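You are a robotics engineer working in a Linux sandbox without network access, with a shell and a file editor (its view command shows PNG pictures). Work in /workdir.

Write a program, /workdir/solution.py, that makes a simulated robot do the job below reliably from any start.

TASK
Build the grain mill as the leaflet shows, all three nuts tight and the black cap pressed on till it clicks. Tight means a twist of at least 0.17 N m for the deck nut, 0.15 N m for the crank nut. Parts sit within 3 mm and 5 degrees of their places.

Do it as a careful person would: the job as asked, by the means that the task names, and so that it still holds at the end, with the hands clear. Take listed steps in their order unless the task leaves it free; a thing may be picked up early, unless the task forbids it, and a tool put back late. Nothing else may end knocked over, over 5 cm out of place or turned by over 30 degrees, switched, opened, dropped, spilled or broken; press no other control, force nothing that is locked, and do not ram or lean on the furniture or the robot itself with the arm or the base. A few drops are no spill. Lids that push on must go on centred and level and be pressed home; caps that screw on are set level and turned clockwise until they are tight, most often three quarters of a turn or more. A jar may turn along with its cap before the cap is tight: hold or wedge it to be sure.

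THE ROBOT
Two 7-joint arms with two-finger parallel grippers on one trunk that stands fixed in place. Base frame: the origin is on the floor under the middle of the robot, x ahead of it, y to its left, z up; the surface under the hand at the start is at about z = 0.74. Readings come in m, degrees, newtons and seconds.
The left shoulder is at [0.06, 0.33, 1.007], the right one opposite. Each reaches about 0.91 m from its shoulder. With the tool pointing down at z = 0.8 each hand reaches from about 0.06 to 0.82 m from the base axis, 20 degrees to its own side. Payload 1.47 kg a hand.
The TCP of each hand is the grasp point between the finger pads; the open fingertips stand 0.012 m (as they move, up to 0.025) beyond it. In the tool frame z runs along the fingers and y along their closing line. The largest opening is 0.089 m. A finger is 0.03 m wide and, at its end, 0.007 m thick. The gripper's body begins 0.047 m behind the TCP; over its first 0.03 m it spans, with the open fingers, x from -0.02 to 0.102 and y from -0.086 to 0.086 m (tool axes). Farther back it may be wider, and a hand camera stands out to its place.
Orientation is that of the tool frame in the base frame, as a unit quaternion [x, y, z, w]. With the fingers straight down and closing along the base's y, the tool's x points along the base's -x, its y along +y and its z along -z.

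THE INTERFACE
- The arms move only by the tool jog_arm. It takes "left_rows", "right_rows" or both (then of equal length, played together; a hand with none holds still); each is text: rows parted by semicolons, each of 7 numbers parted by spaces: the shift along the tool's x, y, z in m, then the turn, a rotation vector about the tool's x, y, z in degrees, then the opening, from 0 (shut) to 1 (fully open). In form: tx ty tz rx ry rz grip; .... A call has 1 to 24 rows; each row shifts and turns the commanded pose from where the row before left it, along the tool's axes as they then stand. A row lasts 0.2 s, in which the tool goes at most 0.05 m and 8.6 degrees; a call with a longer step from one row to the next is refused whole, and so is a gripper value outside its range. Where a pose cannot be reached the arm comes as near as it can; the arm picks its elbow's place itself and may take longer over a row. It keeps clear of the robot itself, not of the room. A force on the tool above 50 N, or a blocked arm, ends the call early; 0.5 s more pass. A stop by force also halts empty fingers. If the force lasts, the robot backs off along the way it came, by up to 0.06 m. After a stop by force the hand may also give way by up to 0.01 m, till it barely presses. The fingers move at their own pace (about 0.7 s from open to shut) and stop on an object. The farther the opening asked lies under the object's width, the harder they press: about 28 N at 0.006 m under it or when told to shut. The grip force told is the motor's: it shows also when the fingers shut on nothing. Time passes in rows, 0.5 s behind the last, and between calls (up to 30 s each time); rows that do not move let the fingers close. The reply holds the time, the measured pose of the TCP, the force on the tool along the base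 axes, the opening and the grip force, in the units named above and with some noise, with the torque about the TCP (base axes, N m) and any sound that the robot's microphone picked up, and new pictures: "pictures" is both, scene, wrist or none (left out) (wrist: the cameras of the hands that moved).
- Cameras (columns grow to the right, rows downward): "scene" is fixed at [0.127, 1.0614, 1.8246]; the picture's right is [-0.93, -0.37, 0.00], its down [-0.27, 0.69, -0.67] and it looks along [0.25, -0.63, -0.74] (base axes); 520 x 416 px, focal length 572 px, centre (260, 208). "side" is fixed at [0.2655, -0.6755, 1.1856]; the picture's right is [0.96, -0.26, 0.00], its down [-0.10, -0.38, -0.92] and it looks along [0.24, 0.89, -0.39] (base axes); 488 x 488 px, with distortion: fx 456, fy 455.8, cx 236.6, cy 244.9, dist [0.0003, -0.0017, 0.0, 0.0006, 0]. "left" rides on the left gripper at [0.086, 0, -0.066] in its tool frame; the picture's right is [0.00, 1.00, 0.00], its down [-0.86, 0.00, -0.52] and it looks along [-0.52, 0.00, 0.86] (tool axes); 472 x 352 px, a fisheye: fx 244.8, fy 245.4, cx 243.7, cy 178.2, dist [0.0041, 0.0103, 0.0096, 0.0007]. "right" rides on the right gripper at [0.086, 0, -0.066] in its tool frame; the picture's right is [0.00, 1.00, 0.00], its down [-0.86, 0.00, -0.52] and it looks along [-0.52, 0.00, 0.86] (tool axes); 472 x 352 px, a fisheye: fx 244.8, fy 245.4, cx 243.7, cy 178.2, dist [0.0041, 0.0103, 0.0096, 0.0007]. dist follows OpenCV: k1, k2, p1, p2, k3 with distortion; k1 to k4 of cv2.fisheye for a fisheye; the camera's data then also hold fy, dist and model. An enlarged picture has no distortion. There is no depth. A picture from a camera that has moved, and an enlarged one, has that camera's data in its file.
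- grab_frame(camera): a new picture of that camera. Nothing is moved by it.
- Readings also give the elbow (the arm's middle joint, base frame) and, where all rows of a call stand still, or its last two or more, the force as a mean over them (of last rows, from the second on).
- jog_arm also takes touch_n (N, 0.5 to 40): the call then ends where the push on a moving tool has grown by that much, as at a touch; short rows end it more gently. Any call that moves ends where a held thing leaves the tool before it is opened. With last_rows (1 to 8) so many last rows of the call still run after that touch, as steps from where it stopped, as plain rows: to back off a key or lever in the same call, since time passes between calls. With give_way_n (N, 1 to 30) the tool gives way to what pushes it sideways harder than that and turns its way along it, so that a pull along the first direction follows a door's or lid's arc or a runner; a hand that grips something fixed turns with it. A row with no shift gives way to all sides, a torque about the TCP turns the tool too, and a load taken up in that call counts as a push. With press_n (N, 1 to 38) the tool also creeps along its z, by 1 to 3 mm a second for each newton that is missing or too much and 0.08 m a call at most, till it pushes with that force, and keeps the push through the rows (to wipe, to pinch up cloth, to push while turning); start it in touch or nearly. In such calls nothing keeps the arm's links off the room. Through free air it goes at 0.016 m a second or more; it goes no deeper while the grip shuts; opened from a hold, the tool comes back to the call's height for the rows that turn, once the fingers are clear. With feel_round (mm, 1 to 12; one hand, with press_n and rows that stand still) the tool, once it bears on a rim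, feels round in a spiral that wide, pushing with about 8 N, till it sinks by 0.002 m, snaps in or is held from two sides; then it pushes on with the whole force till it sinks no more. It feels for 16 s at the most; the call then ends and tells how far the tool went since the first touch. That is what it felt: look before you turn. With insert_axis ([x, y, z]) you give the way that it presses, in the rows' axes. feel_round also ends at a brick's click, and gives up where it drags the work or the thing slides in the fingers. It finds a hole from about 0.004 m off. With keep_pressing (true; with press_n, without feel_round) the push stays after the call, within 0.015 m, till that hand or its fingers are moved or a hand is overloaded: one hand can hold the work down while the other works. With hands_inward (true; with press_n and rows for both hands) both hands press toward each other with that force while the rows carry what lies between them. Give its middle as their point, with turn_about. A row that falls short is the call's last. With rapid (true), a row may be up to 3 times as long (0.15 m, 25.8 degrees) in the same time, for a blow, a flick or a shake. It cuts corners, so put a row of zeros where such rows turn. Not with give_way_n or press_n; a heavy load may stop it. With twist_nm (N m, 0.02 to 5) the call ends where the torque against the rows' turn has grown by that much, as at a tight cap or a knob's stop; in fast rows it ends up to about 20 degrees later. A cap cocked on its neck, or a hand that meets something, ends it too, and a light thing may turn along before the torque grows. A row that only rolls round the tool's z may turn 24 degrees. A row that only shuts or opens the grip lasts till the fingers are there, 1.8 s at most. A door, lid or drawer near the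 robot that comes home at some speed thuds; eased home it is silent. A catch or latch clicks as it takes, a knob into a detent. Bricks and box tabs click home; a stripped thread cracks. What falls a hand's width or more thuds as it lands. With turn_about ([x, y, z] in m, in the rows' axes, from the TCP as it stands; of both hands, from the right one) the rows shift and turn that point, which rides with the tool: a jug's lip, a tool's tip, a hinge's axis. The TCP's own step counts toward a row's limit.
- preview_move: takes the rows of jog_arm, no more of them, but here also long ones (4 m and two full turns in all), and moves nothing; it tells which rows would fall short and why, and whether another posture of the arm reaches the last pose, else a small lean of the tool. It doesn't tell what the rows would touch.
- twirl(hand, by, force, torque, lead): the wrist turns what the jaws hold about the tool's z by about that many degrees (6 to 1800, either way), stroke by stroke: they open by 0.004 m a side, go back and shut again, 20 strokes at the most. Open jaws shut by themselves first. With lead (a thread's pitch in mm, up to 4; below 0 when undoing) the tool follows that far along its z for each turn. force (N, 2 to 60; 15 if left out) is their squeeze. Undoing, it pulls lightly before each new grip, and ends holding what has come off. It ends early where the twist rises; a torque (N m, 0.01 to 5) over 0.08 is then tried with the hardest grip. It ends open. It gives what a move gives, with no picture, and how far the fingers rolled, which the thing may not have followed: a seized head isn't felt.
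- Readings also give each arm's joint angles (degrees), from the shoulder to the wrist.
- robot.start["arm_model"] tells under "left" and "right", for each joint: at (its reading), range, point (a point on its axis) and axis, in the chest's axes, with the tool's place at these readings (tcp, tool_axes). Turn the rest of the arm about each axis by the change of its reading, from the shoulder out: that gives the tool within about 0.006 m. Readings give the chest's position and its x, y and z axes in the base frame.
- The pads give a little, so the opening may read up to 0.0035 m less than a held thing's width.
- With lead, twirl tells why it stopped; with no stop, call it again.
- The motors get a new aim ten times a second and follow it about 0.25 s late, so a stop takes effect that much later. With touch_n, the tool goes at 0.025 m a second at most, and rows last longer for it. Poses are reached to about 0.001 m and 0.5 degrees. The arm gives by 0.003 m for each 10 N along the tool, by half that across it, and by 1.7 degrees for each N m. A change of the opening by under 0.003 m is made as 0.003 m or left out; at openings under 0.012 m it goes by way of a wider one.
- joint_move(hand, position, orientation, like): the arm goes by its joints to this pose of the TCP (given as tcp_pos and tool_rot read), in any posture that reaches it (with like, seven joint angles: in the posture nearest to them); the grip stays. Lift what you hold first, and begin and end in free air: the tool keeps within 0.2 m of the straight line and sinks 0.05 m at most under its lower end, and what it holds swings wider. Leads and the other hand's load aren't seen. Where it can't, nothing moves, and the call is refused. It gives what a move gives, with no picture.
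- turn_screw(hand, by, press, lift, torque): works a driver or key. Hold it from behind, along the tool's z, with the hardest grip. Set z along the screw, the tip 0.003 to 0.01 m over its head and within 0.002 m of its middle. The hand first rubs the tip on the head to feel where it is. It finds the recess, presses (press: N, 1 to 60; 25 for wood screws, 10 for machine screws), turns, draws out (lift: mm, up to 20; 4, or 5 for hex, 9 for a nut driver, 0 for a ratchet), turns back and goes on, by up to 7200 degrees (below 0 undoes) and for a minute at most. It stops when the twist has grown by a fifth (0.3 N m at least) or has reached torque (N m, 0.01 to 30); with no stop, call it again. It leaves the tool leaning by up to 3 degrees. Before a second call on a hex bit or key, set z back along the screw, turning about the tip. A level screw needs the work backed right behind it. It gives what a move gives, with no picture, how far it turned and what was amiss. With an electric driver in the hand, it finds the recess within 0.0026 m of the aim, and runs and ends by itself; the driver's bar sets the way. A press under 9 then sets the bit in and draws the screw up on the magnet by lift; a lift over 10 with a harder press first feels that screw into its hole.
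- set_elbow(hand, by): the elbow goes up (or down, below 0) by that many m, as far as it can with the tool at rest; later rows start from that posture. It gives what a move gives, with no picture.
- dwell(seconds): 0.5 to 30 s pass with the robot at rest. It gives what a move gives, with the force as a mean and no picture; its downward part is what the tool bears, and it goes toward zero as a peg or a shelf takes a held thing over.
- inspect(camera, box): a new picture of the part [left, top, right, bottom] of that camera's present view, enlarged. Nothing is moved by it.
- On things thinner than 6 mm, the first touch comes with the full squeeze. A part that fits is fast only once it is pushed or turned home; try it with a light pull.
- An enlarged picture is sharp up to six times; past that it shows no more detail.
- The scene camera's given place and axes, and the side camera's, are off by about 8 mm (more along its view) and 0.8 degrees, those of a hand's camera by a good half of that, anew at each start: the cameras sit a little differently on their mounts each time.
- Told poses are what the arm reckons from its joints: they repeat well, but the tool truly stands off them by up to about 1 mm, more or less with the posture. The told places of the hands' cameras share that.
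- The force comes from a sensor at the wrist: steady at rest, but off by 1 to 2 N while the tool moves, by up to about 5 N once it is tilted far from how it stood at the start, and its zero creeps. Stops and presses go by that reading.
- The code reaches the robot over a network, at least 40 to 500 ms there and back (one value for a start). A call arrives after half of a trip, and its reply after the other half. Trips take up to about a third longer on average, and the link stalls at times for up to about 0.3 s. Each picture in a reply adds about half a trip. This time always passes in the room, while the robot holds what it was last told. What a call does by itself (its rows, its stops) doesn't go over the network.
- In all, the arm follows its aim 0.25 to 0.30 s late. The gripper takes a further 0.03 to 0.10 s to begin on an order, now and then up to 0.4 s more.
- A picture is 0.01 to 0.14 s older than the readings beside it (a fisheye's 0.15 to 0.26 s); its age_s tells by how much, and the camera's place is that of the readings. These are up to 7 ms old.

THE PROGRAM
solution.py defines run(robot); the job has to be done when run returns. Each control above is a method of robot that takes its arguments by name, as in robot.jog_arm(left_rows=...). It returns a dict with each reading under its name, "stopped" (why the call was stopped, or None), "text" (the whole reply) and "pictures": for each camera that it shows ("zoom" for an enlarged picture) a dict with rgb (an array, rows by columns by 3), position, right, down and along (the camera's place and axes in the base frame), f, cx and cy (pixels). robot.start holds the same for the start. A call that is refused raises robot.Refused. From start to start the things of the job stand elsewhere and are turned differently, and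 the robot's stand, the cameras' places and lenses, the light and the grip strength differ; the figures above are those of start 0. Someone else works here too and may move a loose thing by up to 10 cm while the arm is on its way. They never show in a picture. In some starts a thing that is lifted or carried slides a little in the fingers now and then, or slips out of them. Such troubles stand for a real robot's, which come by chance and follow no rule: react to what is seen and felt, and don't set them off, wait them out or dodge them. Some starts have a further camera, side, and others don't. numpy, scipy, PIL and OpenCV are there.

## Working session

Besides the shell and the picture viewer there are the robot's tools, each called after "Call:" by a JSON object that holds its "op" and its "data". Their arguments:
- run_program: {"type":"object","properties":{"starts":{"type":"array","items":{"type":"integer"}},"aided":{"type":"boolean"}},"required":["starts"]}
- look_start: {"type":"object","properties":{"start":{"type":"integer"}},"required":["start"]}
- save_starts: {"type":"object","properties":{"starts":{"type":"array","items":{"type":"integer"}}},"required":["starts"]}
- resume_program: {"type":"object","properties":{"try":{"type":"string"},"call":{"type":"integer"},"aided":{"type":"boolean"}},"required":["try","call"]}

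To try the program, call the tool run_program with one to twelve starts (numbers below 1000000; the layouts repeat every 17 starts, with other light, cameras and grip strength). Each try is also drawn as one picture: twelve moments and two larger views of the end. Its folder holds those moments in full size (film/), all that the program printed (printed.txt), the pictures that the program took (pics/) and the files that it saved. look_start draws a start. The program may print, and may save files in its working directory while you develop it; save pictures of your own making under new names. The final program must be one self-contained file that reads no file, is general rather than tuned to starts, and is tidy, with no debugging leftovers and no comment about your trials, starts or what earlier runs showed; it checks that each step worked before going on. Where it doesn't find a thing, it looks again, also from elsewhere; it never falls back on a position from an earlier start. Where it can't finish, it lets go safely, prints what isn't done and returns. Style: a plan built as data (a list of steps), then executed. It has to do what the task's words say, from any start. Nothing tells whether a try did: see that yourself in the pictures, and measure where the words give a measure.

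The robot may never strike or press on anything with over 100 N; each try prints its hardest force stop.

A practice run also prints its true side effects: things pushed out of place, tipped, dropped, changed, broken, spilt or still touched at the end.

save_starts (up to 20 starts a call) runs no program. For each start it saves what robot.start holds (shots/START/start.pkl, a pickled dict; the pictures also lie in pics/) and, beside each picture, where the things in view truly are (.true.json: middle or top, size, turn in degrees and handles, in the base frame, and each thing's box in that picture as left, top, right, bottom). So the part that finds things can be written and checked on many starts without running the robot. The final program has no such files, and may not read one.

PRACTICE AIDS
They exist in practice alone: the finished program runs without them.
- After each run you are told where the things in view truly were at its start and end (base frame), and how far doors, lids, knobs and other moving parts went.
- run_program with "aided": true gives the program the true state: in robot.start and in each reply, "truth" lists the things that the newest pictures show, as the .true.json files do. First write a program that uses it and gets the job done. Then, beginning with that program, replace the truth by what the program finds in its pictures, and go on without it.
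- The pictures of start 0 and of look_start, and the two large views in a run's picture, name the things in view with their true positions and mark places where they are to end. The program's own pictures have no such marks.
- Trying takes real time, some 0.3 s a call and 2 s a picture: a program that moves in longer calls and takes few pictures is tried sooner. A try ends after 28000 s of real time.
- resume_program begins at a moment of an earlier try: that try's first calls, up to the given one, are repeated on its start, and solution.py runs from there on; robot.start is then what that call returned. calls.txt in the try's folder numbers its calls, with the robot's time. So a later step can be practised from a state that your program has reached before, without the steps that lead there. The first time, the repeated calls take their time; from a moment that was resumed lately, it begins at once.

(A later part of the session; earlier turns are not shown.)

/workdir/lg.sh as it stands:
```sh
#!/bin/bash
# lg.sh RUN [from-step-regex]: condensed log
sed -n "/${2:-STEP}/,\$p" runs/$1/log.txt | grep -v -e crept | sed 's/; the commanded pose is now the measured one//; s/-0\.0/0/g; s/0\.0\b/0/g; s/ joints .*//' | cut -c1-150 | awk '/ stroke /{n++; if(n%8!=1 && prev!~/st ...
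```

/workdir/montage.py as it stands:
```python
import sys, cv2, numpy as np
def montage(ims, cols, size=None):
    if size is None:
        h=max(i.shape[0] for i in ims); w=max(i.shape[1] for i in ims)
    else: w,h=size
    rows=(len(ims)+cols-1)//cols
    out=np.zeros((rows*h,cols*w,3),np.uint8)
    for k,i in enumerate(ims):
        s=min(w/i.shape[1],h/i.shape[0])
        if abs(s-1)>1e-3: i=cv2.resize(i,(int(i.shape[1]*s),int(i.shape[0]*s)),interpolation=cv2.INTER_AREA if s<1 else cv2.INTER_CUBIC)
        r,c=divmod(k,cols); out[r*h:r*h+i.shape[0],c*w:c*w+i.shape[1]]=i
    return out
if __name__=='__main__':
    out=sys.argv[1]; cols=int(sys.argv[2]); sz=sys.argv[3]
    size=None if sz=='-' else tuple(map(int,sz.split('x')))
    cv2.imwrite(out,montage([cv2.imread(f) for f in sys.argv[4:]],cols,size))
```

Call:
{"op": "run_program", "data": {"starts": [1,2,4,5,7,8,9,10,11,12,13,14]}}

```text
start 1: the program ran to its end; ended at 615 s after 400 calls; force stops 0; side effects: mill bridge is still touched; picture: runs/041_start1/film.png
truly, at the start (base frame, m): mill base middle [0.605, -0.032, 0.798], turned -4.0 degrees; notched side panel middle [0.637, 0.358, 0.783], turned -80.0 degrees; plain back panel middle [0.673, 0.364, 0.783], turned -80.0 degrees; notched side panel middle [0.708, 0.37, 0.783], turned -80.0 degrees; meal drawer middle [0.63, 0.237, 0.776], turned -11.0 degrees; spindle bridge middle [0.407, 0.094, 0.75], turned 137.0 degrees; square spindle middle [0.737, -0.138, 0.806], turned -73.0 degrees; gap ring middle [0.468, -0.053, 0.743], turned 95.0 degrees; cone burr middle [0.365, -0.241, 0.75], turned 157.0 degrees; bearing sleeve middle [0.548, 0.159, 0.765], turned -174.0 degrees; mill deck middle [0.394, 0.248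, 0.746], turned 2.0 degrees; ring burr middle [0.62, -0.29, 0.753], turned 9.0 degrees; copper hopper middle [0.748, -0.255, 0.762], turned -180.0 degrees; mill crank middle [0.618, -0.153, 0.766], turned 4.0 degrees; crank grip middle [0.529, -0.164, 0.755], turned 8.0 degrees; deck nut middle [0.689, 0.125, 0.746], turned 89.0 degrees
truly, at the end (base frame, m): mill base middle [0.605, -0.032, 0.798], turned -4.0 degrees; notched side panel middle [0.557, -0.029, 0.795], turned -94.0 degrees; plain back panel middle [0.608, 0.015, 0.795], turned -4.0 degrees; notched side panel middle [0.653, -0.036, 0.795], turned -94.0 degrees; meal drawer middle [0.604, -0.046, 0.794], turned -4.0 degrees; spindle bridge middle [0.408, 0.092, 0.76], turned 137.0 degrees; square spindle middle [0.737, -0.138, 0.806], turned -73.0 degrees; gap ring middle [0.468, -0.053, 0.743], turned 95.0 degrees; cone burr middle [0.365, -0.241, 0.75], turned 157.0 degrees; bearing sleeve middle [0.548, 0.159, 0.765], turned -174.0 degrees; mill deck middle [0.394, 0.248, 0.746], turned 2.0 degrees; ring burr middle [0.62, -0.29, 0.753], turned 9.0 degrees; copper hopper middle [0.748, -0.255, 0.762], turned -180.0 degrees; mill crank middle [0.618, -0.153, 0.766], turned 4.0 degrees; crank grip middle [0.529, -0.164, 0.755], turned 8.0 degrees; deck nut middle [0.689, 0.125, 0.746], turned 89.0 degrees
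bridge: the bridge does not go in
FAILED Trouble('the bridge does not go in')

start 2: the program ran to its end; ended at 615 s after 326 calls; force stops 0; side effects: none; picture: runs/041_start2/film.png
truly, at the start (base frame, m): mill base middle [0.609, -0.057, 0.798], turned -86.0 degrees; notched side panel middle [0.732, 0.278, 0.783], turned -116.0 degrees; plain back panel middle [0.765, 0.262, 0.783], turned -116.0 degrees; notched side panel middle [0.797, 0.247, 0.783], turned -116.0 degrees; meal drawer middle [0.395, 0.012, 0.776], turned -169.0 degrees; spindle bridge middle [0.595, 0.119, 0.75], turned 151.0 degrees; square spindle middle [0.678, -0.194, 0.806], turned -80.0 degrees; gap ring middle [0.574, -0.343, 0.743], turned 102.0 degrees; cone burr middle [0.377, -0.108, 0.75], turned 161.0 degrees; bearing sleeve middle [0.33, -0.082, 0.765], turned 2.0 degrees; mill deck middle [0.422, 0.2, 0.754], turned 31.0 degrees; ring burr middle [0.476, -0.167, 0.753], turned -96.0 degrees; copper hopper middle [0.677, -0.305, 0.762], turned -163.0 degrees; mill crank middle [0.546, -0.261, 0.766], turned 73.0 degrees; crank grip middle [0.573, -0.46, 0.755], turned 59.0 degrees; deck nut middle [0.541, -0.184, 0.746], turned 67.0 degrees
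truly, at the end (base frame, m): mill base middle [0.609, -0.057, 0.798], turned -86.0 degrees; notched side panel middle [0.605, -0.009, 0.795], turned -176.0 degrees; plain back panel middle [0.657, -0.053, 0.795], turned 93.0 degrees; notched side panel middle [0.612, -0.105, 0.795], turned -176.0 degrees; meal drawer middle [0.595, -0.057, 0.794], turned -87.0 degrees; spindle bridge middle [0.596, 0.119, 0.75], turned 152.0 degrees; square spindle middle [0.678, -0.194, 0.806], turned -80.0 degrees; gap ring middle [0.574, -0.343, 0.743], turned 102.0 degrees; cone burr middle [0.377, -0.108, 0.75], turned 161.0 degrees; bearing sleeve middle [0.33, -0.082, 0.765], turned 2.0 degrees; mill deck middle [0.422, 0.2, 0.754], turned 31.0 degrees; ring burr middle [0.476, -0.167, 0.753], turned -96.0 degrees; copper hopper middle [0.677, -0.305, 0.762], turned -163.0 degrees; mill crank middle [0.546, -0.261, 0.766], turned 73.0 degrees; crank grip middle [0.573, -0.46, 0.755], turned 59.0 degrees; deck nut middle [0.541, -0.184, 0.746], turned 67.0 degrees
bridge: the left panel is not where it should be
bridge: the left panel is not where it should be
bridge: the left panel is not where it should be
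bridge: the left panel is not where it should be
bridge: the left panel is not where it should be
bridge: the left panel is not where it should be
FAILED AssertionError('gave up')

start 4: the program ran to its end; ended at 1395 s after 778 calls; force stops 0; side effects: none; picture: runs/041_start4/film.png
truly, at the start (base frame, m): mill base middle [0.588, 0.01, 0.798], turned 0.0 degrees; notched side panel middle [0.678, 0.331, 0.783], turned -68.0 degrees; plain back panel middle [0.712, 0.344, 0.783], turned -68.0 degrees; notched side panel middle [0.745, 0.358, 0.783], turned -68.0 degrees; meal drawer middle [0.676, 0.218, 0.776], turned -104.0 degrees; spindle bridge middle [0.516, 0.181, 0.75], turned 124.0 degrees; square spindle middle [0.663, -0.154, 0.806], turned -108.0 degrees; gap ring middle [0.454, -0.237, 0.743], turned 155.0 degrees; cone burr middle [0.456, 0.027, 0.75], turned -17.0 degrees; bearing sleeve middle [0.361, 0.003, 0.765], turned 120.0 degrees; mill deck middle [0.376, 0.183, 0.746], turned -112.0 degrees; ring burr middle [0.722, -0.032, 0.753], turned -5.0 degrees; copper hopper middle [0.753, -0.309, 0.762], turned -95.0 degrees; mill crank middle [0.518, -0.239, 0.766], turned 76.0 degrees; crank grip middle [0.386, -0.133, 0.755], turned 152.0 degrees; deck nut middle [0.487, 0.416, 0.746], turned -48.0 degrees
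truly, at the end (base frame, m): mill base middle [0.588, 0.01, 0.798], turned 0.0 degrees; notched side panel middle [0.54, 0.011, 0.795], turned -90.0 degrees; plain back panel middle [0.588, 0.058, 0.795], turned 0.0 degrees; notched side panel middle [0.636, 0.01, 0.795], turned -90.0 degrees; meal drawer middle [0.589, -0.004, 0.794], turned -1.0 degrees; spindle bridge middle [0.589, 0.011, 0.803], turned 179.0 degrees; square spindle middle [0.589, 0.01, 0.857], turned -6.0 degrees; gap ring middle [0.589, 0.011, 0.82], turned -119.0 degrees; cone burr middle [0.589, 0.011, 0.834], turned 84.0 degrees; bearing sleeve middle [0.589, 0.009, 0.87], turned -137.0 degrees; mill deck middle [0.588, 0.01, 0.839], turned 0.0 degrees; ring burr middle [0.588, 0.009, 0.84], turned -5.0 degrees; copper hopper middle [0.589, 0.009, 0.869], turned -5.0 degrees; mill crank middle [0.625, 0.009, 0.92], turned 0.0 degrees; crank grip middle [0.662, 0.01, 0.921], turned -122.0 degrees; deck nut middle [0.637, 0.058, 0.851], turned -109.0 degrees

start 5: the program ran to its end; ended at 756 s after 423 calls; force stops 0; side effects: mill bridge is still touched; picture: runs/041_start5/film.png
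truly, at the start (base frame, m): mill base middle [0.591, 0.039, 0.798], turned -91.0 degrees; notched side panel middle [0.684, 0.351, 0.783], turned -97.0 degrees; plain back panel middle [0.719, 0.347, 0.783], turned -97.0 degrees; notched side panel middle [0.755, 0.343, 0.783], turned -97.0 degrees; meal drawer middle [0.577, 0.24, 0.776], turned -60.0 degrees; spindle bridge middle [0.433, 0.104, 0.75], turned -105.0 degrees; square spindle middle [0.716, -0.075, 0.806], turned -118.0 degrees; gap ring middle [0.735, 0.158, 0.743], turned 33.0 degrees; cone burr middle [0.396, -0.041, 0.75], turned 111.0 degrees; bearing sleeve middle [0.599, -0.119, 0.765], turned 113.0 degrees; mill deck middle [0.506, 0.427, 0.754], turned -80.0 degrees; ring burr middle [0.397, -0.12, 0.753], turned -151.0 degrees; copper hopper middle [0.761, -0.285, 0.762], turned -46.0 degrees; mill crank middle [0.582, -0.288, 0.766], turned -177.0 degrees; crank grip middle [0.472, -0.09, 0.755], turned 28.0 degrees; deck nut middle [0.445, 0.224, 0.746], turned 72.0 degrees
truly, at the end (base frame, m): mill base middle [0.591, 0.039, 0.798], turned -91.0 degrees; notched side panel middle [0.592, 0.087, 0.795], turned 179.0 degrees; plain back panel middle [0.639, 0.039, 0.795], turned 88.0 degrees; notched side panel middle [0.59, -0.009, 0.795], turned 179.0 degrees; meal drawer middle [0.578, 0.038, 0.794], turned -91.0 degrees; spindle bridge middle [0.432, 0.107, 0.763], turned -105.0 degrees; square spindle middle [0.716, -0.075, 0.806], turned -118.0 degrees; gap ring middle [0.735, 0.158, 0.743], turned 33.0 degrees; cone burr middle [0.396, -0.041, 0.75], turned 111.0 degrees; bearing sleeve middle [0.599, -0.119, 0.765], turned 113.0 degrees; mill deck middle [0.506, 0.427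, 0.754], turned -80.0 degrees; ring burr middle [0.397, -0.12, 0.753], turned -151.0 degrees; copper hopper middle [0.761, -0.285, 0.762], turned -46.0 degrees; mill crank middle [0.582, -0.288, 0.766], turned -177.0 degrees; crank grip middle [0.472, -0.09, 0.755], turned 28.0 degrees; deck nut middle [0.445, 0.224, 0.746], turned 72.0 degrees
bridge: the left panel is not where it should be
bridge: the bridge does not go in
FAILED Trouble('the bridge does not go in')

start 7: the program ran to its end; ended at 846 s after 515 calls; force stops 0; side effects: none; picture: runs/041_start7/film.png
truly, at the start (base frame, m): mill base middle [0.59, 0.062, 0.798], turned -5.0 degrees; notched side panel middle [0.707, 0.355, 0.783], turned -64.0 degrees; plain back panel middle [0.74, 0.371, 0.783], turned -64.0 degrees; notched side panel middle [0.772, 0.387, 0.783], turned -64.0 degrees; meal drawer middle [0.631, 0.258, 0.776], turned -91.0 degrees; spindle bridge middle [0.368, 0.135, 0.75], turned -51.0 degrees; square spindle middle [0.725, -0.098, 0.806], turned -105.0 degrees; gap ring middle [0.657, -0.106, 0.743], turned 150.0 degrees; cone burr middle [0.594, -0.264, 0.75], turned 39.0 degrees; bearing sleeve middle [0.576, -0.075, 0.765], turned 151.0 degrees; mill deck middle [0.467, 0.353, 0.758], turned 84.0 degrees; ring burr middle [0.39, 0.015, 0.753], turned 142.0 degrees; copper hopper middle [0.687, -0.23, 0.762], turned 91.0 degrees; mill crank middle [0.562, -0.124, 0.766], turned -169.0 degrees; crank grip middle [0.728, -0.037, 0.755], turned -75.0 degrees; deck nut middle [0.453, 0.117, 0.746], turned 11.0 degrees
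truly, at the end (base frame, m): mill base middle [0.589, 0.062, 0.798], turned -5.0 degrees; notched side panel middle [0.541, 0.067, 0.795], turned -95.0 degrees; plain back panel middle [0.593, 0.11, 0.795], turned -4.0 degrees; notched side panel middle [0.637, 0.058, 0.795], turned -95.0 degrees; meal drawer middle [0.589, 0.048, 0.794], turned -4.0 degrees; spindle bridge middle [0.59, 0.063, 0.803], turned -5.0 degrees; square spindle middle [0.59, 0.063, 0.857], turned -102.0 degrees; gap ring middle [0.59, 0.064, 0.82], turned 164.0 degrees; cone burr middle [0.59, 0.063, 0.834], turned 74.0 degrees; bearing sleeve middle [0.576, -0.075, 0.765], turned 151.0 degrees; mill deck middle [0.59, 0.062, 0.839], turned -5.0 degrees; ring burr middle [0.591, 0.062, 0.84], turned 140.0 degrees; copper hopper middle [0.687, -0.23, 0.762], turned 91.0 degrees; mill crank middle [0.562, -0.124, 0.766], turned -169.0 degrees; crank grip middle [0.728, -0.037, 0.755], turned -75.0 degrees; deck nut middle [0.538, 0.018, 0.851], turned 21.0 degrees
bridge: the left panel is not where it should be
back deck nut: the deck nut slipped out of the fingers
back deck nut: the deck nut is no longer where it was
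back deck nut: the deck nut is no longer where it was
back deck nut: the deck nut is no longer where it was
back deck nut: the deck nut is no longer where it was
back deck nut: the deck nut is no longer where it was
FAILED AssertionError('gave up')

start 8: the program crashed; ended at 145 s after 65 calls; force stops 0; side effects: none; picture: runs/041_start8/film.png
truly, at the start (base frame, m): mill base middle [0.599, 0.032, 0.798], turned -87.0 degrees; notched side panel middle [0.671, 0.361, 0.783], turned -80.0 degrees; plain back panel middle [0.707, 0.368, 0.783], turned -80.0 degrees; notched side panel middle [0.742, 0.374, 0.783], turned -80.0 degrees; meal drawer middle [0.417, 0.117, 0.776], turned 58.0 degrees; spindle bridge middle [0.383, -0.078, 0.75], turned 112.0 degrees; square spindle middle [0.72, -0.101, 0.806], turned -69.0 degrees; gap ring middle [0.487, -0.016, 0.743], turned -125.0 degrees; cone burr middle [0.395, -0.23, 0.75], turned -101.0 degrees; bearing sleeve middle [0.717, -0.001, 0.765], turned -76.0 degrees; mill deck middle [0.427, 0.275, 0.753], turned -172.0 degrees; ring burr middle [0.566, -0.124, 0.753], turned -120.0 degrees; copper hopper middle [0.699, -0.228, 0.762], turned 80.0 degrees; mill crank middle [0.529, -0.299, 0.766], turned -104.0 degrees; crank grip middle [0.482, -0.161, 0.755], turned 54.0 degrees; deck nut middle [0.701, 0.205, 0.746], turned 116.0 degrees
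truly, at the end (base frame, m): mill base middle [0.599, 0.032, 0.798], turned -87.0 degrees; notched side panel middle [0.671, 0.361, 0.783], turned -80.0 degrees; plain back panel middle [0.707, 0.368, 0.783], turned -80.0 degrees; notched side panel middle [0.742, 0.374, 0.783], turned -80.0 degrees; meal drawer middle [0.417, 0.117, 0.776], turned 58.0 degrees; spindle bridge middle [0.383, -0.078, 0.75], turned 112.0 degrees; square spindle middle [0.72, -0.101, 0.806], turned -69.0 degrees; gap ring middle [0.487, -0.016, 0.743], turned -125.0 degrees; cone burr middle [0.395, -0.23, 0.75], turned -101.0 degrees; bearing sleeve middle [0.717, -0.001, 0.765], turned -76.0 degrees; mill deck middle [0.427, 0.275, 0.753], turned -172.0 degrees; ring burr middle [0.566, -0.124, 0.753], turned -120.0 degrees; copper hopper middle [0.699, -0.228, 0.762], turned 80.0 degrees; mill crank middle [0.529, -0.299, 0.766], turned -104.0 degrees; crank grip middle [0.482, -0.161, 0.755], turned 54.0 degrees; deck nut middle [0.701, 0.205, 0.746], turned 116.0 degrees
Traceback (most recent call last):
  File "solution.py", line 1910, in run
    bench, first = Builder(robot), 0; bench.survey(); log('survey', *[t.kind for t in bench.loose], '%.0fs' % time.process_time()); bench.bring_forward()
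                                                                                                                                    ~~~~~~~~~~~~~~~~~~~^^
  File "solution.py", line 1438, in bring_forward
    self.relay(step, thing)
    ~~~~~~~~~~^^^^^^^^^^^^^
  File "solution.py", line 1845, in g
    r = f(self, *a, **k)
  File "solution.py", line 1428, in relay
    choice = self.fetch(thing, seats)
  File "solution.py", line 1402, in fetch
    self.locate(arm, thing, 8, any_heading=True)
    ~~~~~~~~~~~^^^^^^^^^^^^^^^^^^^^^^^^^^^^^^^^^
  File "solution.py", line 1276, in locate
    raise Trouble(f'the {thing.kind} is no longer where it was')
<run_path>.Trouble: the deck nut is no longer where it was

start 9: the program ran to its end; ended at 1399 s after 788 calls; force stops 0; side effects: none; picture: runs/041_start9/film.png
truly, at the start (base frame, m): mill base middle [0.625, 0.041, 0.798], turned -91.0 degrees; notched side panel middle [0.733, 0.34, 0.783], turned -75.0 degrees; plain back panel middle [0.768, 0.35, 0.783], turned -75.0 degrees; notched side panel middle [0.802, 0.359, 0.783], turned -75.0 degrees; meal drawer middle [0.683, 0.21, 0.776], turned -27.0 degrees; spindle bridge middle [0.492, 0.047, 0.75], turned -87.0 degrees; square spindle middle [0.725, -0.092, 0.806], turned -90.0 degrees; gap ring middle [0.513, -0.086, 0.743], turned -175.0 degrees; cone burr middle [0.536, -0.178, 0.75], turned -62.0 degrees; bearing sleeve middle [0.424, 0.021, 0.765], turned -30.0 degrees; mill deck middle [0.562, 0.416, 0.757], turned 27.0 degrees; ring burr middle [0.587, -0.302, 0.753], turned 175.0 degrees; copper hopper middle [0.745, -0.279, 0.762], turned 174.0 degrees; mill crank middle [0.358, -0.228, 0.766], turned 11.0 degrees;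 crank grip middle [0.655, -0.122, 0.755], turned 171.0 degrees; deck nut middle [0.507, 0.15, 0.746], turned 28.0 degrees
truly, at the end (base frame, m): mill base middle [0.625, 0.041, 0.798], turned -91.0 degrees; notched side panel middle [0.627, 0.09, 0.795], turned -1.0 degrees; plain back panel middle [0.673, 0.04, 0.795], turned -91.0 degrees; notched side panel middle [0.625, -0.007, 0.795], turned 179.0 degrees; meal drawer middle [0.612, 0.041, 0.794], turned -91.0 degrees; spindle bridge middle [0.626, 0.042, 0.803], turned -91.0 degrees; square spindle middle [0.626, 0.04, 0.857], turned -98.0 degrees; gap ring middle [0.627, 0.041, 0.82], turned 54.0 degrees; cone burr middle [0.626, 0.041, 0.834], turned -96.0 degrees; bearing sleeve middle [0.626, 0.04, 0.87], turned -36.0 degrees; mill deck middle [0.626, 0.041, 0.839], turned -91.0 degrees; ring burr middle [0.626, 0.041, 0.84], turned -156.0 degrees; copper hopper middle [0.626, 0.04, 0.869], turned -86.0 degrees; mill crank middle [0.625, 0.003, 0.919], turned -91.0 degrees; crank grip middle [0.625, -0.034, 0.919], turned -176.0 degrees; deck nut middle [0.578, 0.09, 0.851], turned -5.0 degrees

start 10: the program ran to its end; ended at 1524 s after 881 calls; force stops 0; side effects: none; picture: runs/041_start10/film.png
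truly, at the start (base frame, m): mill base middle [0.665, -0.008, 0.798], turned -90.0 degrees; notched side panel middle [0.751, 0.322, 0.783], turned -82.0 degrees; plain back panel middle [0.787, 0.327, 0.783], turned -82.0 degrees; notched side panel middle [0.823, 0.332, 0.783], turned -82.0 degrees; meal drawer middle [0.743, 0.158, 0.776], turned 23.0 degrees; spindle bridge middle [0.502, 0.057, 0.75], turned 34.0 degrees; square spindle middle [0.782, -0.19, 0.806], turned -81.0 degrees; gap ring middle [0.458, -0.066, 0.743], turned -112.0 degrees; cone burr middle [0.592, 0.159, 0.75], turned -136.0 degrees; bearing sleeve middle [0.786, -0.01, 0.765], turned 67.0 degrees; mill deck middle [0.432, 0.19, 0.746], turned 178.0 degrees; ring burr middle [0.578, -0.142, 0.753], turned 57.0 degrees; copper hopper middle [0.683, -0.159, 0.762], turned 89.0 degrees; mill crank middle [0.681, -0.337, 0.766], turned 45.0 degrees; crank grip middle [0.446, -0.253, 0.755], turned -168.0 degrees; deck nut middle [0.523, -0.049, 0.746], turned 173.0 degrees
truly, at the end (base frame, m): mill base middle [0.665, -0.007, 0.798], turned -90.0 degrees; notched side panel middle [0.666, 0.041, 0.795], turned 0.0 degrees; plain back panel middle [0.713, -0.008, 0.795], turned -90.0 degrees; notched side panel middle [0.665, -0.055, 0.795], turned 180.0 degrees; meal drawer middle [0.651, -0.007, 0.794], turned -90.0 degrees; spindle bridge middle [0.665, -0.007, 0.803], turned 89.0 degrees; square spindle middle [0.666, -0.008, 0.857], turned 85.0 degrees; gap ring middle [0.665, -0.007, 0.82], turned 180.0 degrees; cone burr middle [0.665, -0.007, 0.834], turned -5.0 degrees; bearing sleeve middle [0.666, -0.008, 0.87], turned -109.0 degrees; mill deck middle [0.666, -0.008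, 0.839], turned -90.0 degrees; ring burr middle [0.666, -0.007, 0.84], turned 12.0 degrees; copper hopper middle [0.666, -0.007, 0.869], turned 91.0 degrees; mill crank middle [0.667, -0.043, 0.92], turned -89.0 degrees; crank grip middle [0.668, -0.081, 0.921], turned 118.0 degrees; deck nut middle [0.617, 0.04, 0.851], turned 156.0 degrees
bridge: the right panel is not where it should be
crank nut: the crank nut slipped out of the fingers

start 11: the program ran to its end; ended at 1701 s after 913 calls; force stops 0; side effects: none; picture: runs/041_start11/film.png
truly, at the start (base frame, m): mill base middle [0.629, 0.124, 0.798], turned -179.0 degrees; notched side panel middle [0.704, 0.435, 0.783], turned -88.0 degrees; plain back panel middle [0.74, 0.436, 0.783], turned -88.0 degrees; notched side panel middle [0.776, 0.437, 0.783], turned -88.0 degrees; meal drawer middle [0.623, 0.272, 0.776], turned -72.0 degrees; spindle bridge middle [0.411, 0.247, 0.75], turned 178.0 degrees; square spindle middle [0.624, 0.004, 0.806], turned -82.0 degrees; gap ring middle [0.426, 0.135, 0.743], turned -77.0 degrees; cone burr middle [0.49, 0.193, 0.75], turned 97.0 degrees; bearing sleeve middle [0.47, 0.104, 0.765], turned -103.0 degrees; mill deck middle [0.562, 0.448, 0.758], turned -123.0 degrees; ring burr middle [0.474, 0.038, 0.753], turned -108.0 degrees; copper hopper middle [0.528, -0.12, 0.762], turned -20.0 degrees; mill crank middle [0.538, -0.281, 0.766], turned 39.0 degrees; crank grip middle [0.667, -0.139, 0.755], turned 21.0 degrees; deck nut middle [0.377, 0.191, 0.746], turned 83.0 degrees
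truly, at the end (base frame, m): mill base middle [0.629, 0.124, 0.798], turned -179.0 degrees; notched side panel middle [0.678, 0.125, 0.795], turned 91.0 degrees; plain back panel middle [0.63, 0.076, 0.795], turned -179.0 degrees; notched side panel middle [0.582, 0.123, 0.795], turned -89.0 degrees; meal drawer middle [0.63, 0.139, 0.794], turned -179.0 degrees; spindle bridge middle [0.63, 0.124, 0.803], turned -179.0 degrees; square spindle middle [0.63, 0.124, 0.857], turned -91.0 degrees; gap ring middle [0.63, 0.124, 0.82], turned -47.0 degrees; cone burr middle [0.63, 0.124, 0.834], turned 91.0 degrees; bearing sleeve middle [0.629, 0.124, 0.87], turned -91.0 degrees; mill deck middle [0.629, 0.124, 0.839], turned 2.0 degrees; ring burr middle [0.63, 0.124, 0.84], turned -92.0 degrees; copper hopper middle [0.63, 0.124, 0.869], turned 2.0 degrees; mill crank middle [0.628, 0.086, 0.918], turned -91.0 degrees; crank grip middle [0.667, -0.139, 0.755], turned 21.0 degrees; deck nut middle [0.582, 0.075, 0.851], turned 66.0 degrees
bridge: the right panel is not where it should be
bridge: the right panel is not where it should be
bridge: the right panel is not where it should be
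bridge: the right panel is not where it should be
crank nut: the spindle is not where it should be
crank nut: the spindle is not where it should be
crank nut: the spindle is not where it should be
crank nut: the spindle is not where it should be
crank nut: the spindle is not where it should be
crank nut: the spindle is not where it should be
FAILED AssertionError('gave up')

start 12: the program ran to its end; ended at 487 s after 331 calls; force stops 0; side effects: none; picture: runs/041_start12/film.png
truly, at the start (base frame, m): mill base middle [0.621, 0.039, 0.798], turned -85.0 degrees; notched side panel middle [0.658, 0.362, 0.783], turned -106.0 degrees; plain back panel middle [0.692, 0.353, 0.783], turned -106.0 degrees; notched side panel middle [0.727, 0.343, 0.783], turned -106.0 degrees; meal drawer middle [0.667, 0.206, 0.776], turned 30.0 degrees; spindle bridge middle [0.529, 0.222, 0.75], turned -78.0 degrees; square spindle middle [0.668, -0.115, 0.806], turned -85.0 degrees; gap ring middle [0.737, -0.041, 0.743], turned 50.0 degrees; cone burr middle [0.428, -0.295, 0.75], turned -165.0 degrees; bearing sleeve middle [0.507, -0.157, 0.765], turned -75.0 degrees; mill deck middle [0.41, 0.223, 0.746], turned -88.0 degrees; ring burr middle [0.532, -0.224, 0.753], turned 143.0 degrees; copper hopper middle [0.684, -0.249, 0.762], turned 107.0 degrees; mill crank middle [0.391, 0.046, 0.766], turned -34.0 degrees; crank grip middle [0.474, -0.026, 0.755], turned 93.0 degrees; deck nut middle [0.477, 0.128, 0.746], turned 144.0 degrees
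truly, at the end (base frame, m): mill base middle [0.621, 0.039, 0.798], turned -85.0 degrees; notched side panel middle [0.617, 0.087, 0.795], turned -175.0 degrees; plain back panel middle [0.669, 0.043, 0.795], turned 95.0 degrees; notched side panel middle [0.625, -0.009, 0.795], turned -175.0 degrees; meal drawer middle [0.608, 0.036, 0.794], turned -85.0 degrees; spindle bridge middle [0.528, 0.222, 0.75], turned -79.0 degrees; square spindle middle [0.668, -0.115, 0.806], turned -85.0 degrees; gap ring middle [0.737, -0.041, 0.743], turned 50.0 degrees; cone burr middle [0.428, -0.295, 0.75], turned -165.0 degrees; bearing sleeve middle [0.507, -0.157, 0.765], turned -75.0 degrees; mill deck middle [0.41, 0.223, 0.746], turned -88.0 degrees; ring burr middle [0.532, -0.224, 0.753], turned 143.0 degrees; copper hopper middle [0.684, -0.249, 0.762], turned 107.0 degrees; mill crank middle [0.391, 0.046, 0.766], turned -34.0 degrees; crank grip middle [0.474, -0.026, 0.755], turned 93.0 degrees; deck nut middle [0.477, 0.128, 0.746], turned 144.0 degrees
bridge: the left panel is not where it should be
bridge: the left panel is not where it should be
bridge: the left panel is not where it should be
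bridge: the left panel is not where it should be
bridge: the left panel is not where it should be
bridge: the left panel is not where it should be
FAILED AssertionError('gave up')

start 13: the program ran to its end; ended at 1177 s after 741 calls; force stops 0; side effects: none; picture: runs/041_start13/film.png
truly, at the start (base frame, m): mill base middle [0.663, 0.154, 0.798], turned -89.0 degrees; notched side panel middle [0.731, 0.444, 0.783], turned -97.0 degrees; plain back panel middle [0.767, 0.44, 0.783], turned -97.0 degrees; notched side panel middle [0.803, 0.436, 0.783], turned -97.0 degrees; meal drawer middle [0.631, 0.331, 0.776], turned -39.0 degrees; spindle bridge middle [0.812, 0.562, 0.75], turned -116.0 degrees; square spindle middle [0.636, -0.046, 0.806], turned -93.0 degrees; gap ring middle [0.445, -0.081, 0.743], turned -5.0 degrees; cone burr middle [0.56, -0.121, 0.75], turned -113.0 degrees; bearing sleeve middle [0.501, 0.024, 0.765], turned 171.0 degrees; mill deck middle [0.482, 0.571, 0.752], turned -134.0 degrees; ring burr middle [0.558, -0.191, 0.753], turned 6.0 degrees; copper hopper middle [0.778, -0.155, 0.762], turned -115.0 degrees; mill crank middle [0.382, -0.121, 0.766], turned -104.0 degrees; crank grip middle [0.473, 0.341, 0.755], turned -78.0 degrees; deck nut middle [0.545, 0.181, 0.746], turned -102.0 degrees
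truly, at the end (base frame, m): mill base middle [0.663, 0.154, 0.798], turned -89.0 degrees; notched side panel middle [0.662, 0.202, 0.795], turned -179.0 degrees; plain back panel middle [0.711, 0.155, 0.795], turned 91.0 degrees; notched side panel middle [0.663, 0.106, 0.795], turned -179.0 degrees; meal drawer middle [0.65, 0.153, 0.794], turned -89.0 degrees; spindle bridge middle [0.662, 0.154, 0.803], turned 91.0 degrees; square spindle middle [0.662, 0.155, 0.857], turned -91.0 degrees; gap ring middle [0.662, 0.155, 0.82], turned 43.0 degrees; cone burr middle [0.662, 0.155, 0.834], turned -91.0 degrees; bearing sleeve middle [0.663, 0.155, 0.87], turned -161.0 degrees; mill deck middle [0.663, 0.155, 0.839], turned -89.0 degrees; ring burr middle [0.663, 0.155, 0.84], turned -23.0 degrees; copper hopper middle [0.663, 0.154, 0.869], turned -89.0 degrees; mill crank middle [0.383, -0.125, 0.766], turned -104.0 degrees; crank grip middle [0.473, 0.341, 0.755], turned -78.0 degrees; deck nut middle [0.712, 0.107, 0.851], turned -171.0 degrees
crank: the spindle is not where it should be
crank: the spindle is not where it should be
crank: the spindle is not where it should be
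crank: the spindle is not where it should be
crank: the spindle is not where it should be
crank: the spindle is not where it should be
FAILED AssertionError('gave up')

start 14: the program ran to its end; ended at 1563 s after 898 calls; force stops 0; side effects: none; picture: runs/041_start14/film.png
truly, at the start (base frame, m): mill base middle [0.621, 0.152, 0.798], turned -92.0 degrees; notched side panel middle [0.746, 0.474, 0.783], turned -110.0 degrees; plain back panel middle [0.78, 0.462, 0.783], turned -110.0 degrees; notched side panel middle [0.814, 0.449, 0.783], turned -110.0 degrees; meal drawer middle [0.666, 0.316, 0.776], turned 127.0 degrees; spindle bridge middle [0.566, 0.312, 0.75], turned -91.0 degrees; square spindle middle [0.715, 0.012, 0.806], turned -69.0 degrees; gap ring middle [0.5, 0.178, 0.743], turned -19.0 degrees; cone burr middle [0.43, 0.112, 0.75], turned -23.0 degrees; bearing sleeve middle [0.442, -0.11, 0.765], turned -38.0 degrees; mill deck middle [0.405, 0.38, 0.746], turned -28.0 degrees; ring burr middle [0.625, -0.02, 0.753], turned 150.0 degrees; copper hopper middle [0.696, -0.131, 0.762], turned -94.0 degrees; mill crank middle [0.583, -0.138, 0.766], turned -135.0 degrees; crank grip middle [0.42, 0.025, 0.755], turned 122.0 degrees; deck nut middle [0.506, 0.06, 0.746], turned 172.0 degrees
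truly, at the end (base frame, m): mill base middle [0.621, 0.152, 0.798], turned -92.0 degrees; notched side panel middle [0.623, 0.2, 0.795], turned 178.0 degrees; plain back panel middle [0.669, 0.151, 0.795], turned 89.0 degrees; notched side panel middle [0.62, 0.104, 0.795], turned 178.0 degrees; meal drawer middle [0.608, 0.152, 0.794], turned -91.0 degrees; spindle bridge middle [0.622, 0.153, 0.803], turned 88.0 degrees; square spindle middle [0.622, 0.15, 0.857], turned -9.0 degrees; gap ring middle [0.622, 0.152, 0.82], turned -151.0 degrees; cone burr middle [0.622, 0.151, 0.834], turned -5.0 degrees; bearing sleeve middle [0.622, 0.15, 0.87], turned -17.0 degrees; mill deck middle [0.622, 0.151, 0.839], turned 88.0 degrees; ring burr middle [0.622, 0.15, 0.84], turned 165.0 degrees; copper hopper middle [0.622, 0.15, 0.869], turned -89.0 degrees; mill crank middle [0.62, 0.112, 0.919], turned -93.0 degrees; crank grip middle [0.603, 0.1, 0.857], turned -119.0 degrees; deck nut middle [0.668, 0.102, 0.851], turned 172.0 degrees
gap ring: the gap ring is no longer where it was
crank: the spindle is not where it should be
crank: the spindle is not where it should be
```

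```bash
cd /workdir
for s in 1 2 4 5 7 9 10 11 12 13 14; do echo -n "$s: "; sed -n '/STEP 4 /,/STEP 5 /p' runs/041_start$s/log.txt | grep -E 'look . notched' | head -2 | sed -E 's/.*sup //' | tr '\n' ';'; sed -n '/STEP 4 /,/STEP 5 /p' runs/041_start$s/log.txt | grep -c lower; done; ./lg.sh 041_start1 'STEP 4' | grep -v settle | sed -E 's/lower to -6.00 at//; s/ F \[.*//' | head -60 | tr '\n' ';' | cut -c1-2600
```

```text
1: 0.51 len 27 d [0.1 0.3 -0.0 -0.2 -0.0 0.3];0.61 len 432 d [0.2 -0.5 -0.2 -0.1 -0.1 0.1];146
2: 0.00 len 0 d [1.0 -2.0 0.0 0.0 0.0 0.0];0.00 len 0 d [-1.5 -0.5 0.0 0.0 0.0 0.0];6
4: 0.43 len 22 d [0.2 0.2 -0.0 -0.1 0.1 -0.0];0.57 len 435 d [0.2 -0.7 -0.3 -0.1 -0.1 -0.4];3
5: 0.32 len 27 d [-0.1 0.1 0.0 -0.1 -0.0 0.4];0.42 len 25 d [-0.8 0.4 0.2 -0.2 -0.4 0.9];148
7: 0.00 len 0 d [0.0 0.0 0.0 0.0 0.0 0.0];0.40 len 21 d [0.0 0.4 -0.0 -0.1 -0.0 0.1];2
9: 0.37 len 30 d [-0.1 -0.1 0.1 0.0 -0.0 0.1];0.64 len 436 d [0.3 0.2 0.1 0.0 -0.8 -0.3];1
10: 0.70 len 435 d [0.7 -0.0 -0.1 0.1 -0.4 0.2];0.00 len 0 d [2.5 0.0 0.0 0.0 0.0 0.0];12
11: 0.62 len 433 d [-0.1 -0.1 -0.3 0.3 -0.1 -0.3];0.00 len 0 d [0.0 1.0 0.0 0.0 0.0 0.0];5
12: 0.27 len 21 d [-0.3 0.1 0.0 -0.1 -0.1 -0.7];0.00 len 0 d [-1.5 -1.0 0.0 0.0 0.0 0.0];6
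13: 0.56 len 207 d [-0.2 -0.1 -0.0 -0.4 -0.3 -1.3];0.66 len 364 d [-0.2 -0.0 -0.3 0.1 -0.3 0.4];1
14: 0.42 len 24 d [0.0 -0.1 0.0 -0.0 0.1 0.1];0.62 len 435 d [0.5 0.2 -0.1 -0.0 -0.8 -0.4];12
STEP 4 bridge #176 cpu 40;  #179 look l bridge sup 0.65 len 478 d [0.1 1.3 0.4 0 0 0.1];  choose left w 22 lean 0 bearing -43 slide 0 at <407.3 94.2 740|136.5 0>;  #182 look l bridge sup 0.63 len 462 d [-0.2 -0.3 0.2 0 0 0];  #184 jaws 12.0 -> 22.1;  #187 look l bridge* sup 0.63 len 427 d [0 0 -0.1 -0.5 0.6 0];  #190 look l base sup 0.63 len 1791 d [0.2 0 0 -0.1 0 0];  #191 look l notched panel sup 0.51 len 27 d [0.1 0.3 0 -0.2 0 0.3];  #192 look l notched panel sup 0.61 len 432 d [0.2 -0.5 -0.2 -0.1 -0.1 0.1];  #195 look l bridge* sup 0.64 len 448 d [0.5 0.5 0.4 1.1 0 0];  #199  [0.6 0.5 39.3];  #200  [0.2 0.6 38.7];  #202 look l bridge* sup 0.66 len 446 d [-0.2 -0.1 0.2 0 1.8 0.1];  #203  [1.7 -0.1 38.8];  #204  [-1.5 0.5 40.6];  #205  [0.4 0.1 38.3];  #206  [0.4 0.2 37.1];  #207  [0.3 0.2 36.8];  #208  [1.1 0.1 34.7];  #209  [1.1 0.1 34.5];  #211 look l bridge* sup 0.53 len 440 d [0.8 -0.3 0 -0.5 1.3 0.1];  #212  [1.5 0.8 36.1];  #213  [-0.7 0.7 35.1];  #214  [-0.9 0.6 34.5];  #215  [0.5 -0.2 34.6];  #216  [1.0 0.4 34.2];  #217  [-0.6 0.1 33.3];  #218  [1.3 -0.2 32.8];  #219  [0 0.7 31.2];  #220  [-0.2 0.8 30.8];  #223 look l bridge* sup 0.51 len 439 d [0.8 -0.2 0.7 -0.1 4.4 -0.1];  #224  [1.3 0.4 35.5];  #226 look l bridge* sup 0.46 len 459 d [-0.3 -0.1 -0.3 -0.3 0.5 0];  #227  [0.8 0.9 35.3];  #228  [0.6 0.3 35.1];  #229  [0 -0.5 34.1];  #230  [1.2 1.0 33.3];  #231  [-0.2 -0.8 32.3];  #232  [0.2 -0.1 31.1];  #233  [-0.4 -0.1 29.0];  #234  [-0.1 -0.3 26.3];  #235  [-0.1 -0.8 18.4];  #236  [-0.4 -0.3 18.3];  #238 look l bridge* sup 0.42 len 428 d [0.3 0.1 0.3 0.8 8.8 0.6];  #239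  [-1.2 -0.6 22.9];  #241 look l bridge* sup 0.46 len 428 d [-0.1 0 0.6 0.4 2.3 0.4];  #242  [-1.9 -1.1 26.8];  #244 look l bridge* sup 0.48 len 446 d [-1.8 0.4 -2.0 0.8 3.3 -0.7];  #245  [2.3 0.3 28.6];  #247 look l bridge* sup 0.50 len 442 d [-0.4 0.1 0.3 0.6 5.4 0.1];  #248  [0.9 0 29.0];  #249  [0.7 0.3 23.0];  #250  [0.6 0.5 20.6];  #251  [0.4 0.7 19.2];  #252  [0.3 0.4 14.7];  #253  [-0.1 0 13.6];  #254  [-0.5 0.7 11.3];  #255  [-0.6 0.9 11.0];  #257 look l bridge* sup 0.53 len 433 d [0.9 -0.1 2.8 0.1 3.5 0];  #258  [-1.6 0.2 14.6];
```

```bash
cd /workdir && cat > pick.py <<'E'
"""pick.py cols size run:call ... -> v/m.png"""
import sys, glob, cv2
from montage import montage
ims=[]
for a in sys.argv[3:]:
    r,n=a.split(':'); im=cv2.imread(glob.glob(f'runs/{r}/o{int(n):04d}*')[0]); cv2.putText(im,r[9:],(3,34),0,.6,(0,0,255),1); ims.append(im)
cv2.imwrite('v/m.png', montage(ims,int(sys.argv[1]),(int(sys.argv[2]),)*2))
E
for s in 11 13 14; do sed -n '/STEP 14/,$p' runs/041_start$s/log.txt | grep 'look . spindle' | head -3 | cut -c1-90; done; grep -A12 DROP runs/041_start7/log.txt | cut -c1-130 | grep -v -e jaws -e crept; grep -h DROP runs/041_start10/log.txt; tail -4 runs/041_start8/log.txt | cut -c1-200; ./lg.sh 041_start14 'STEP 16' | grep -v settle | cut -c1-100 | sed -n '1,20p'
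```

```text
  #756 look r spindle sup 0.54 len 48 d [-0.0 0.0 -0.0 -0.8 -0.4 0.9]
  #784 look r spindle sup 0.00 len 0 d [0.0 0.0 0.0 0.0 0.0 0.0]
  #810 look r spindle sup 0.00 len 0 d [0.0 0.0 0.0 0.0 0.0 0.0]
  #610 look l spindle sup 0.00 len 0 d [0.0 0.0 0.0 0.0 0.0 0.0]
  #633 look l spindle sup 0.00 len 0 d [0.0 0.0 0.0 0.0 0.0 0.0]
  #658 look l spindle sup 0.00 len 0 d [0.0 0.0 0.0 0.0 0.0 0.0]
  #657 look l spindle sup 0.00 len 0 d [0.0 0.0 0.0 0.0 0.0 0.0]
  #681 look l spindle sup 0.00 len 0 d [0.0 0.0 0.0 0.0 0.0 0.0]
  #706 look r spindle sup 0.49 len 58 d [-0.1 0.0 0.0 0.1 -0.5 -3.3]
DROP deck nut #483 at <711.4 175.9 769.1|0.0 0.0> origin <711.5 176.0 740.3|0.0 0.0> w 12.90
  #487 look l deck nut sup 0.24 len 269 d [1.3 -1.7 -0.5 -0.0 -0.0 -0.0]
TROUBLE back deck nut: the deck nut is no longer where it was
SEARCH deck nut
  #494 look l deck nut sup 0.24 len 269 d [-2.6 1.6 -0.6 -0.0 -0.0 -0.0]
TROUBLE back deck nut: the deck nut is no longer where it was
SEARCH deck nut
  #501 look l deck nut sup 0.24 len 269 d [-2.1 2.3 -0.5 -0.0 0.0 -0.0]
TROUBLE back deck nut: the deck nut is no longer where it was
SEARCH deck nut
DROP crank nut #714 at <610.1 -246.2 770.8|-0.2 0.2> origin <609.6 -245.8 740.4|-0.1 0.0> w 15.20
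survey crank nut deck nut gap ring deck sleeve cone burr cap hopper bridge ring burr drawer crank grip crank rack notched panel plain panel notched panel stand spindle deck nut 29s
RELAY deck nut
  #64 crept [0.1 0.0 0.8]
  #65 look l deck nut sup 0.18 len 206 d [-2.4 6.6 -0.0 -0.0 0.0 0.0]
STEP 16 crank grip #801 cpu 101
  #805 look l crank grip sup 0.65 len 208 d [0.6 -0.8 0.2 0 0 0]
  choose left w 25 lean 0 bearing -45 slide 0 at <420.3 25.4 740.1|0 0>
  #808 look l crank grip sup 0.66 len 231 d [0 -0.2 0.4 0 0 -0.4]
  #812 jaws 15.0 -> 24.7 F [0.6 -0.9 0.4]
  #815 look l crank grip* sup 0.67 len 230 d [-0.4 -0.1 -0.1 0 -0.3 0]
  #818 look l deck sup 0.72 len 420 d [0.3 -0.2 0.6 0.1 -0.1 0.1]
  #819 look l crank sup 0.39 len 434 d [1.7 0.7 0.4 -1.1 -1.0 -6.4]
  #822 look l crank grip* sup 0.67 len 229 d [0 -0.1 0.1 -0.1 0.1 0]
  #825 lower to -6.00 at [0.4 -0.3 43.2] F [0.5 -1.0 0] True
  #826 lower to -6.00 at [0.4 -0.9 42.9] F [0.6 -1.3 1.4] True
  #828 look l crank grip* sup 0.65 len 229 d [0 0 0 0 0 0]
  #829 lower to -6.00 at [0.9 -0.9 42.6] F [0.1 -1.3 1.6] True
  #830 lower to -6.00 at [-0.6 2.2 42.9] F [0.2 -0.9 0.8] True
  #831 lower to -6.00 at [-0.9 -1.6 42.7] F [0.1 -1.4 1.7] True
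  #832 lower to -6.00 at [1.6 0.3 42.3] F [0.6 -0.9 1.3] True
  #833 lower to -6.00 at [-1.1 -0.3 42.5] F [0.4 -1.3 1.8] True
  #834 lower to -6.00 at [0.4 -0.5 42.6] F [0.3 -1.3 1.4] True
  #835 lower to -6.00 at [0.2 1.6 42.7] F [0.2 -0.8 1.3] True
  #836 lower to -6.00 at [-0.8 -1.1 42.4] F [0.2 -1.2 1.8] True
```

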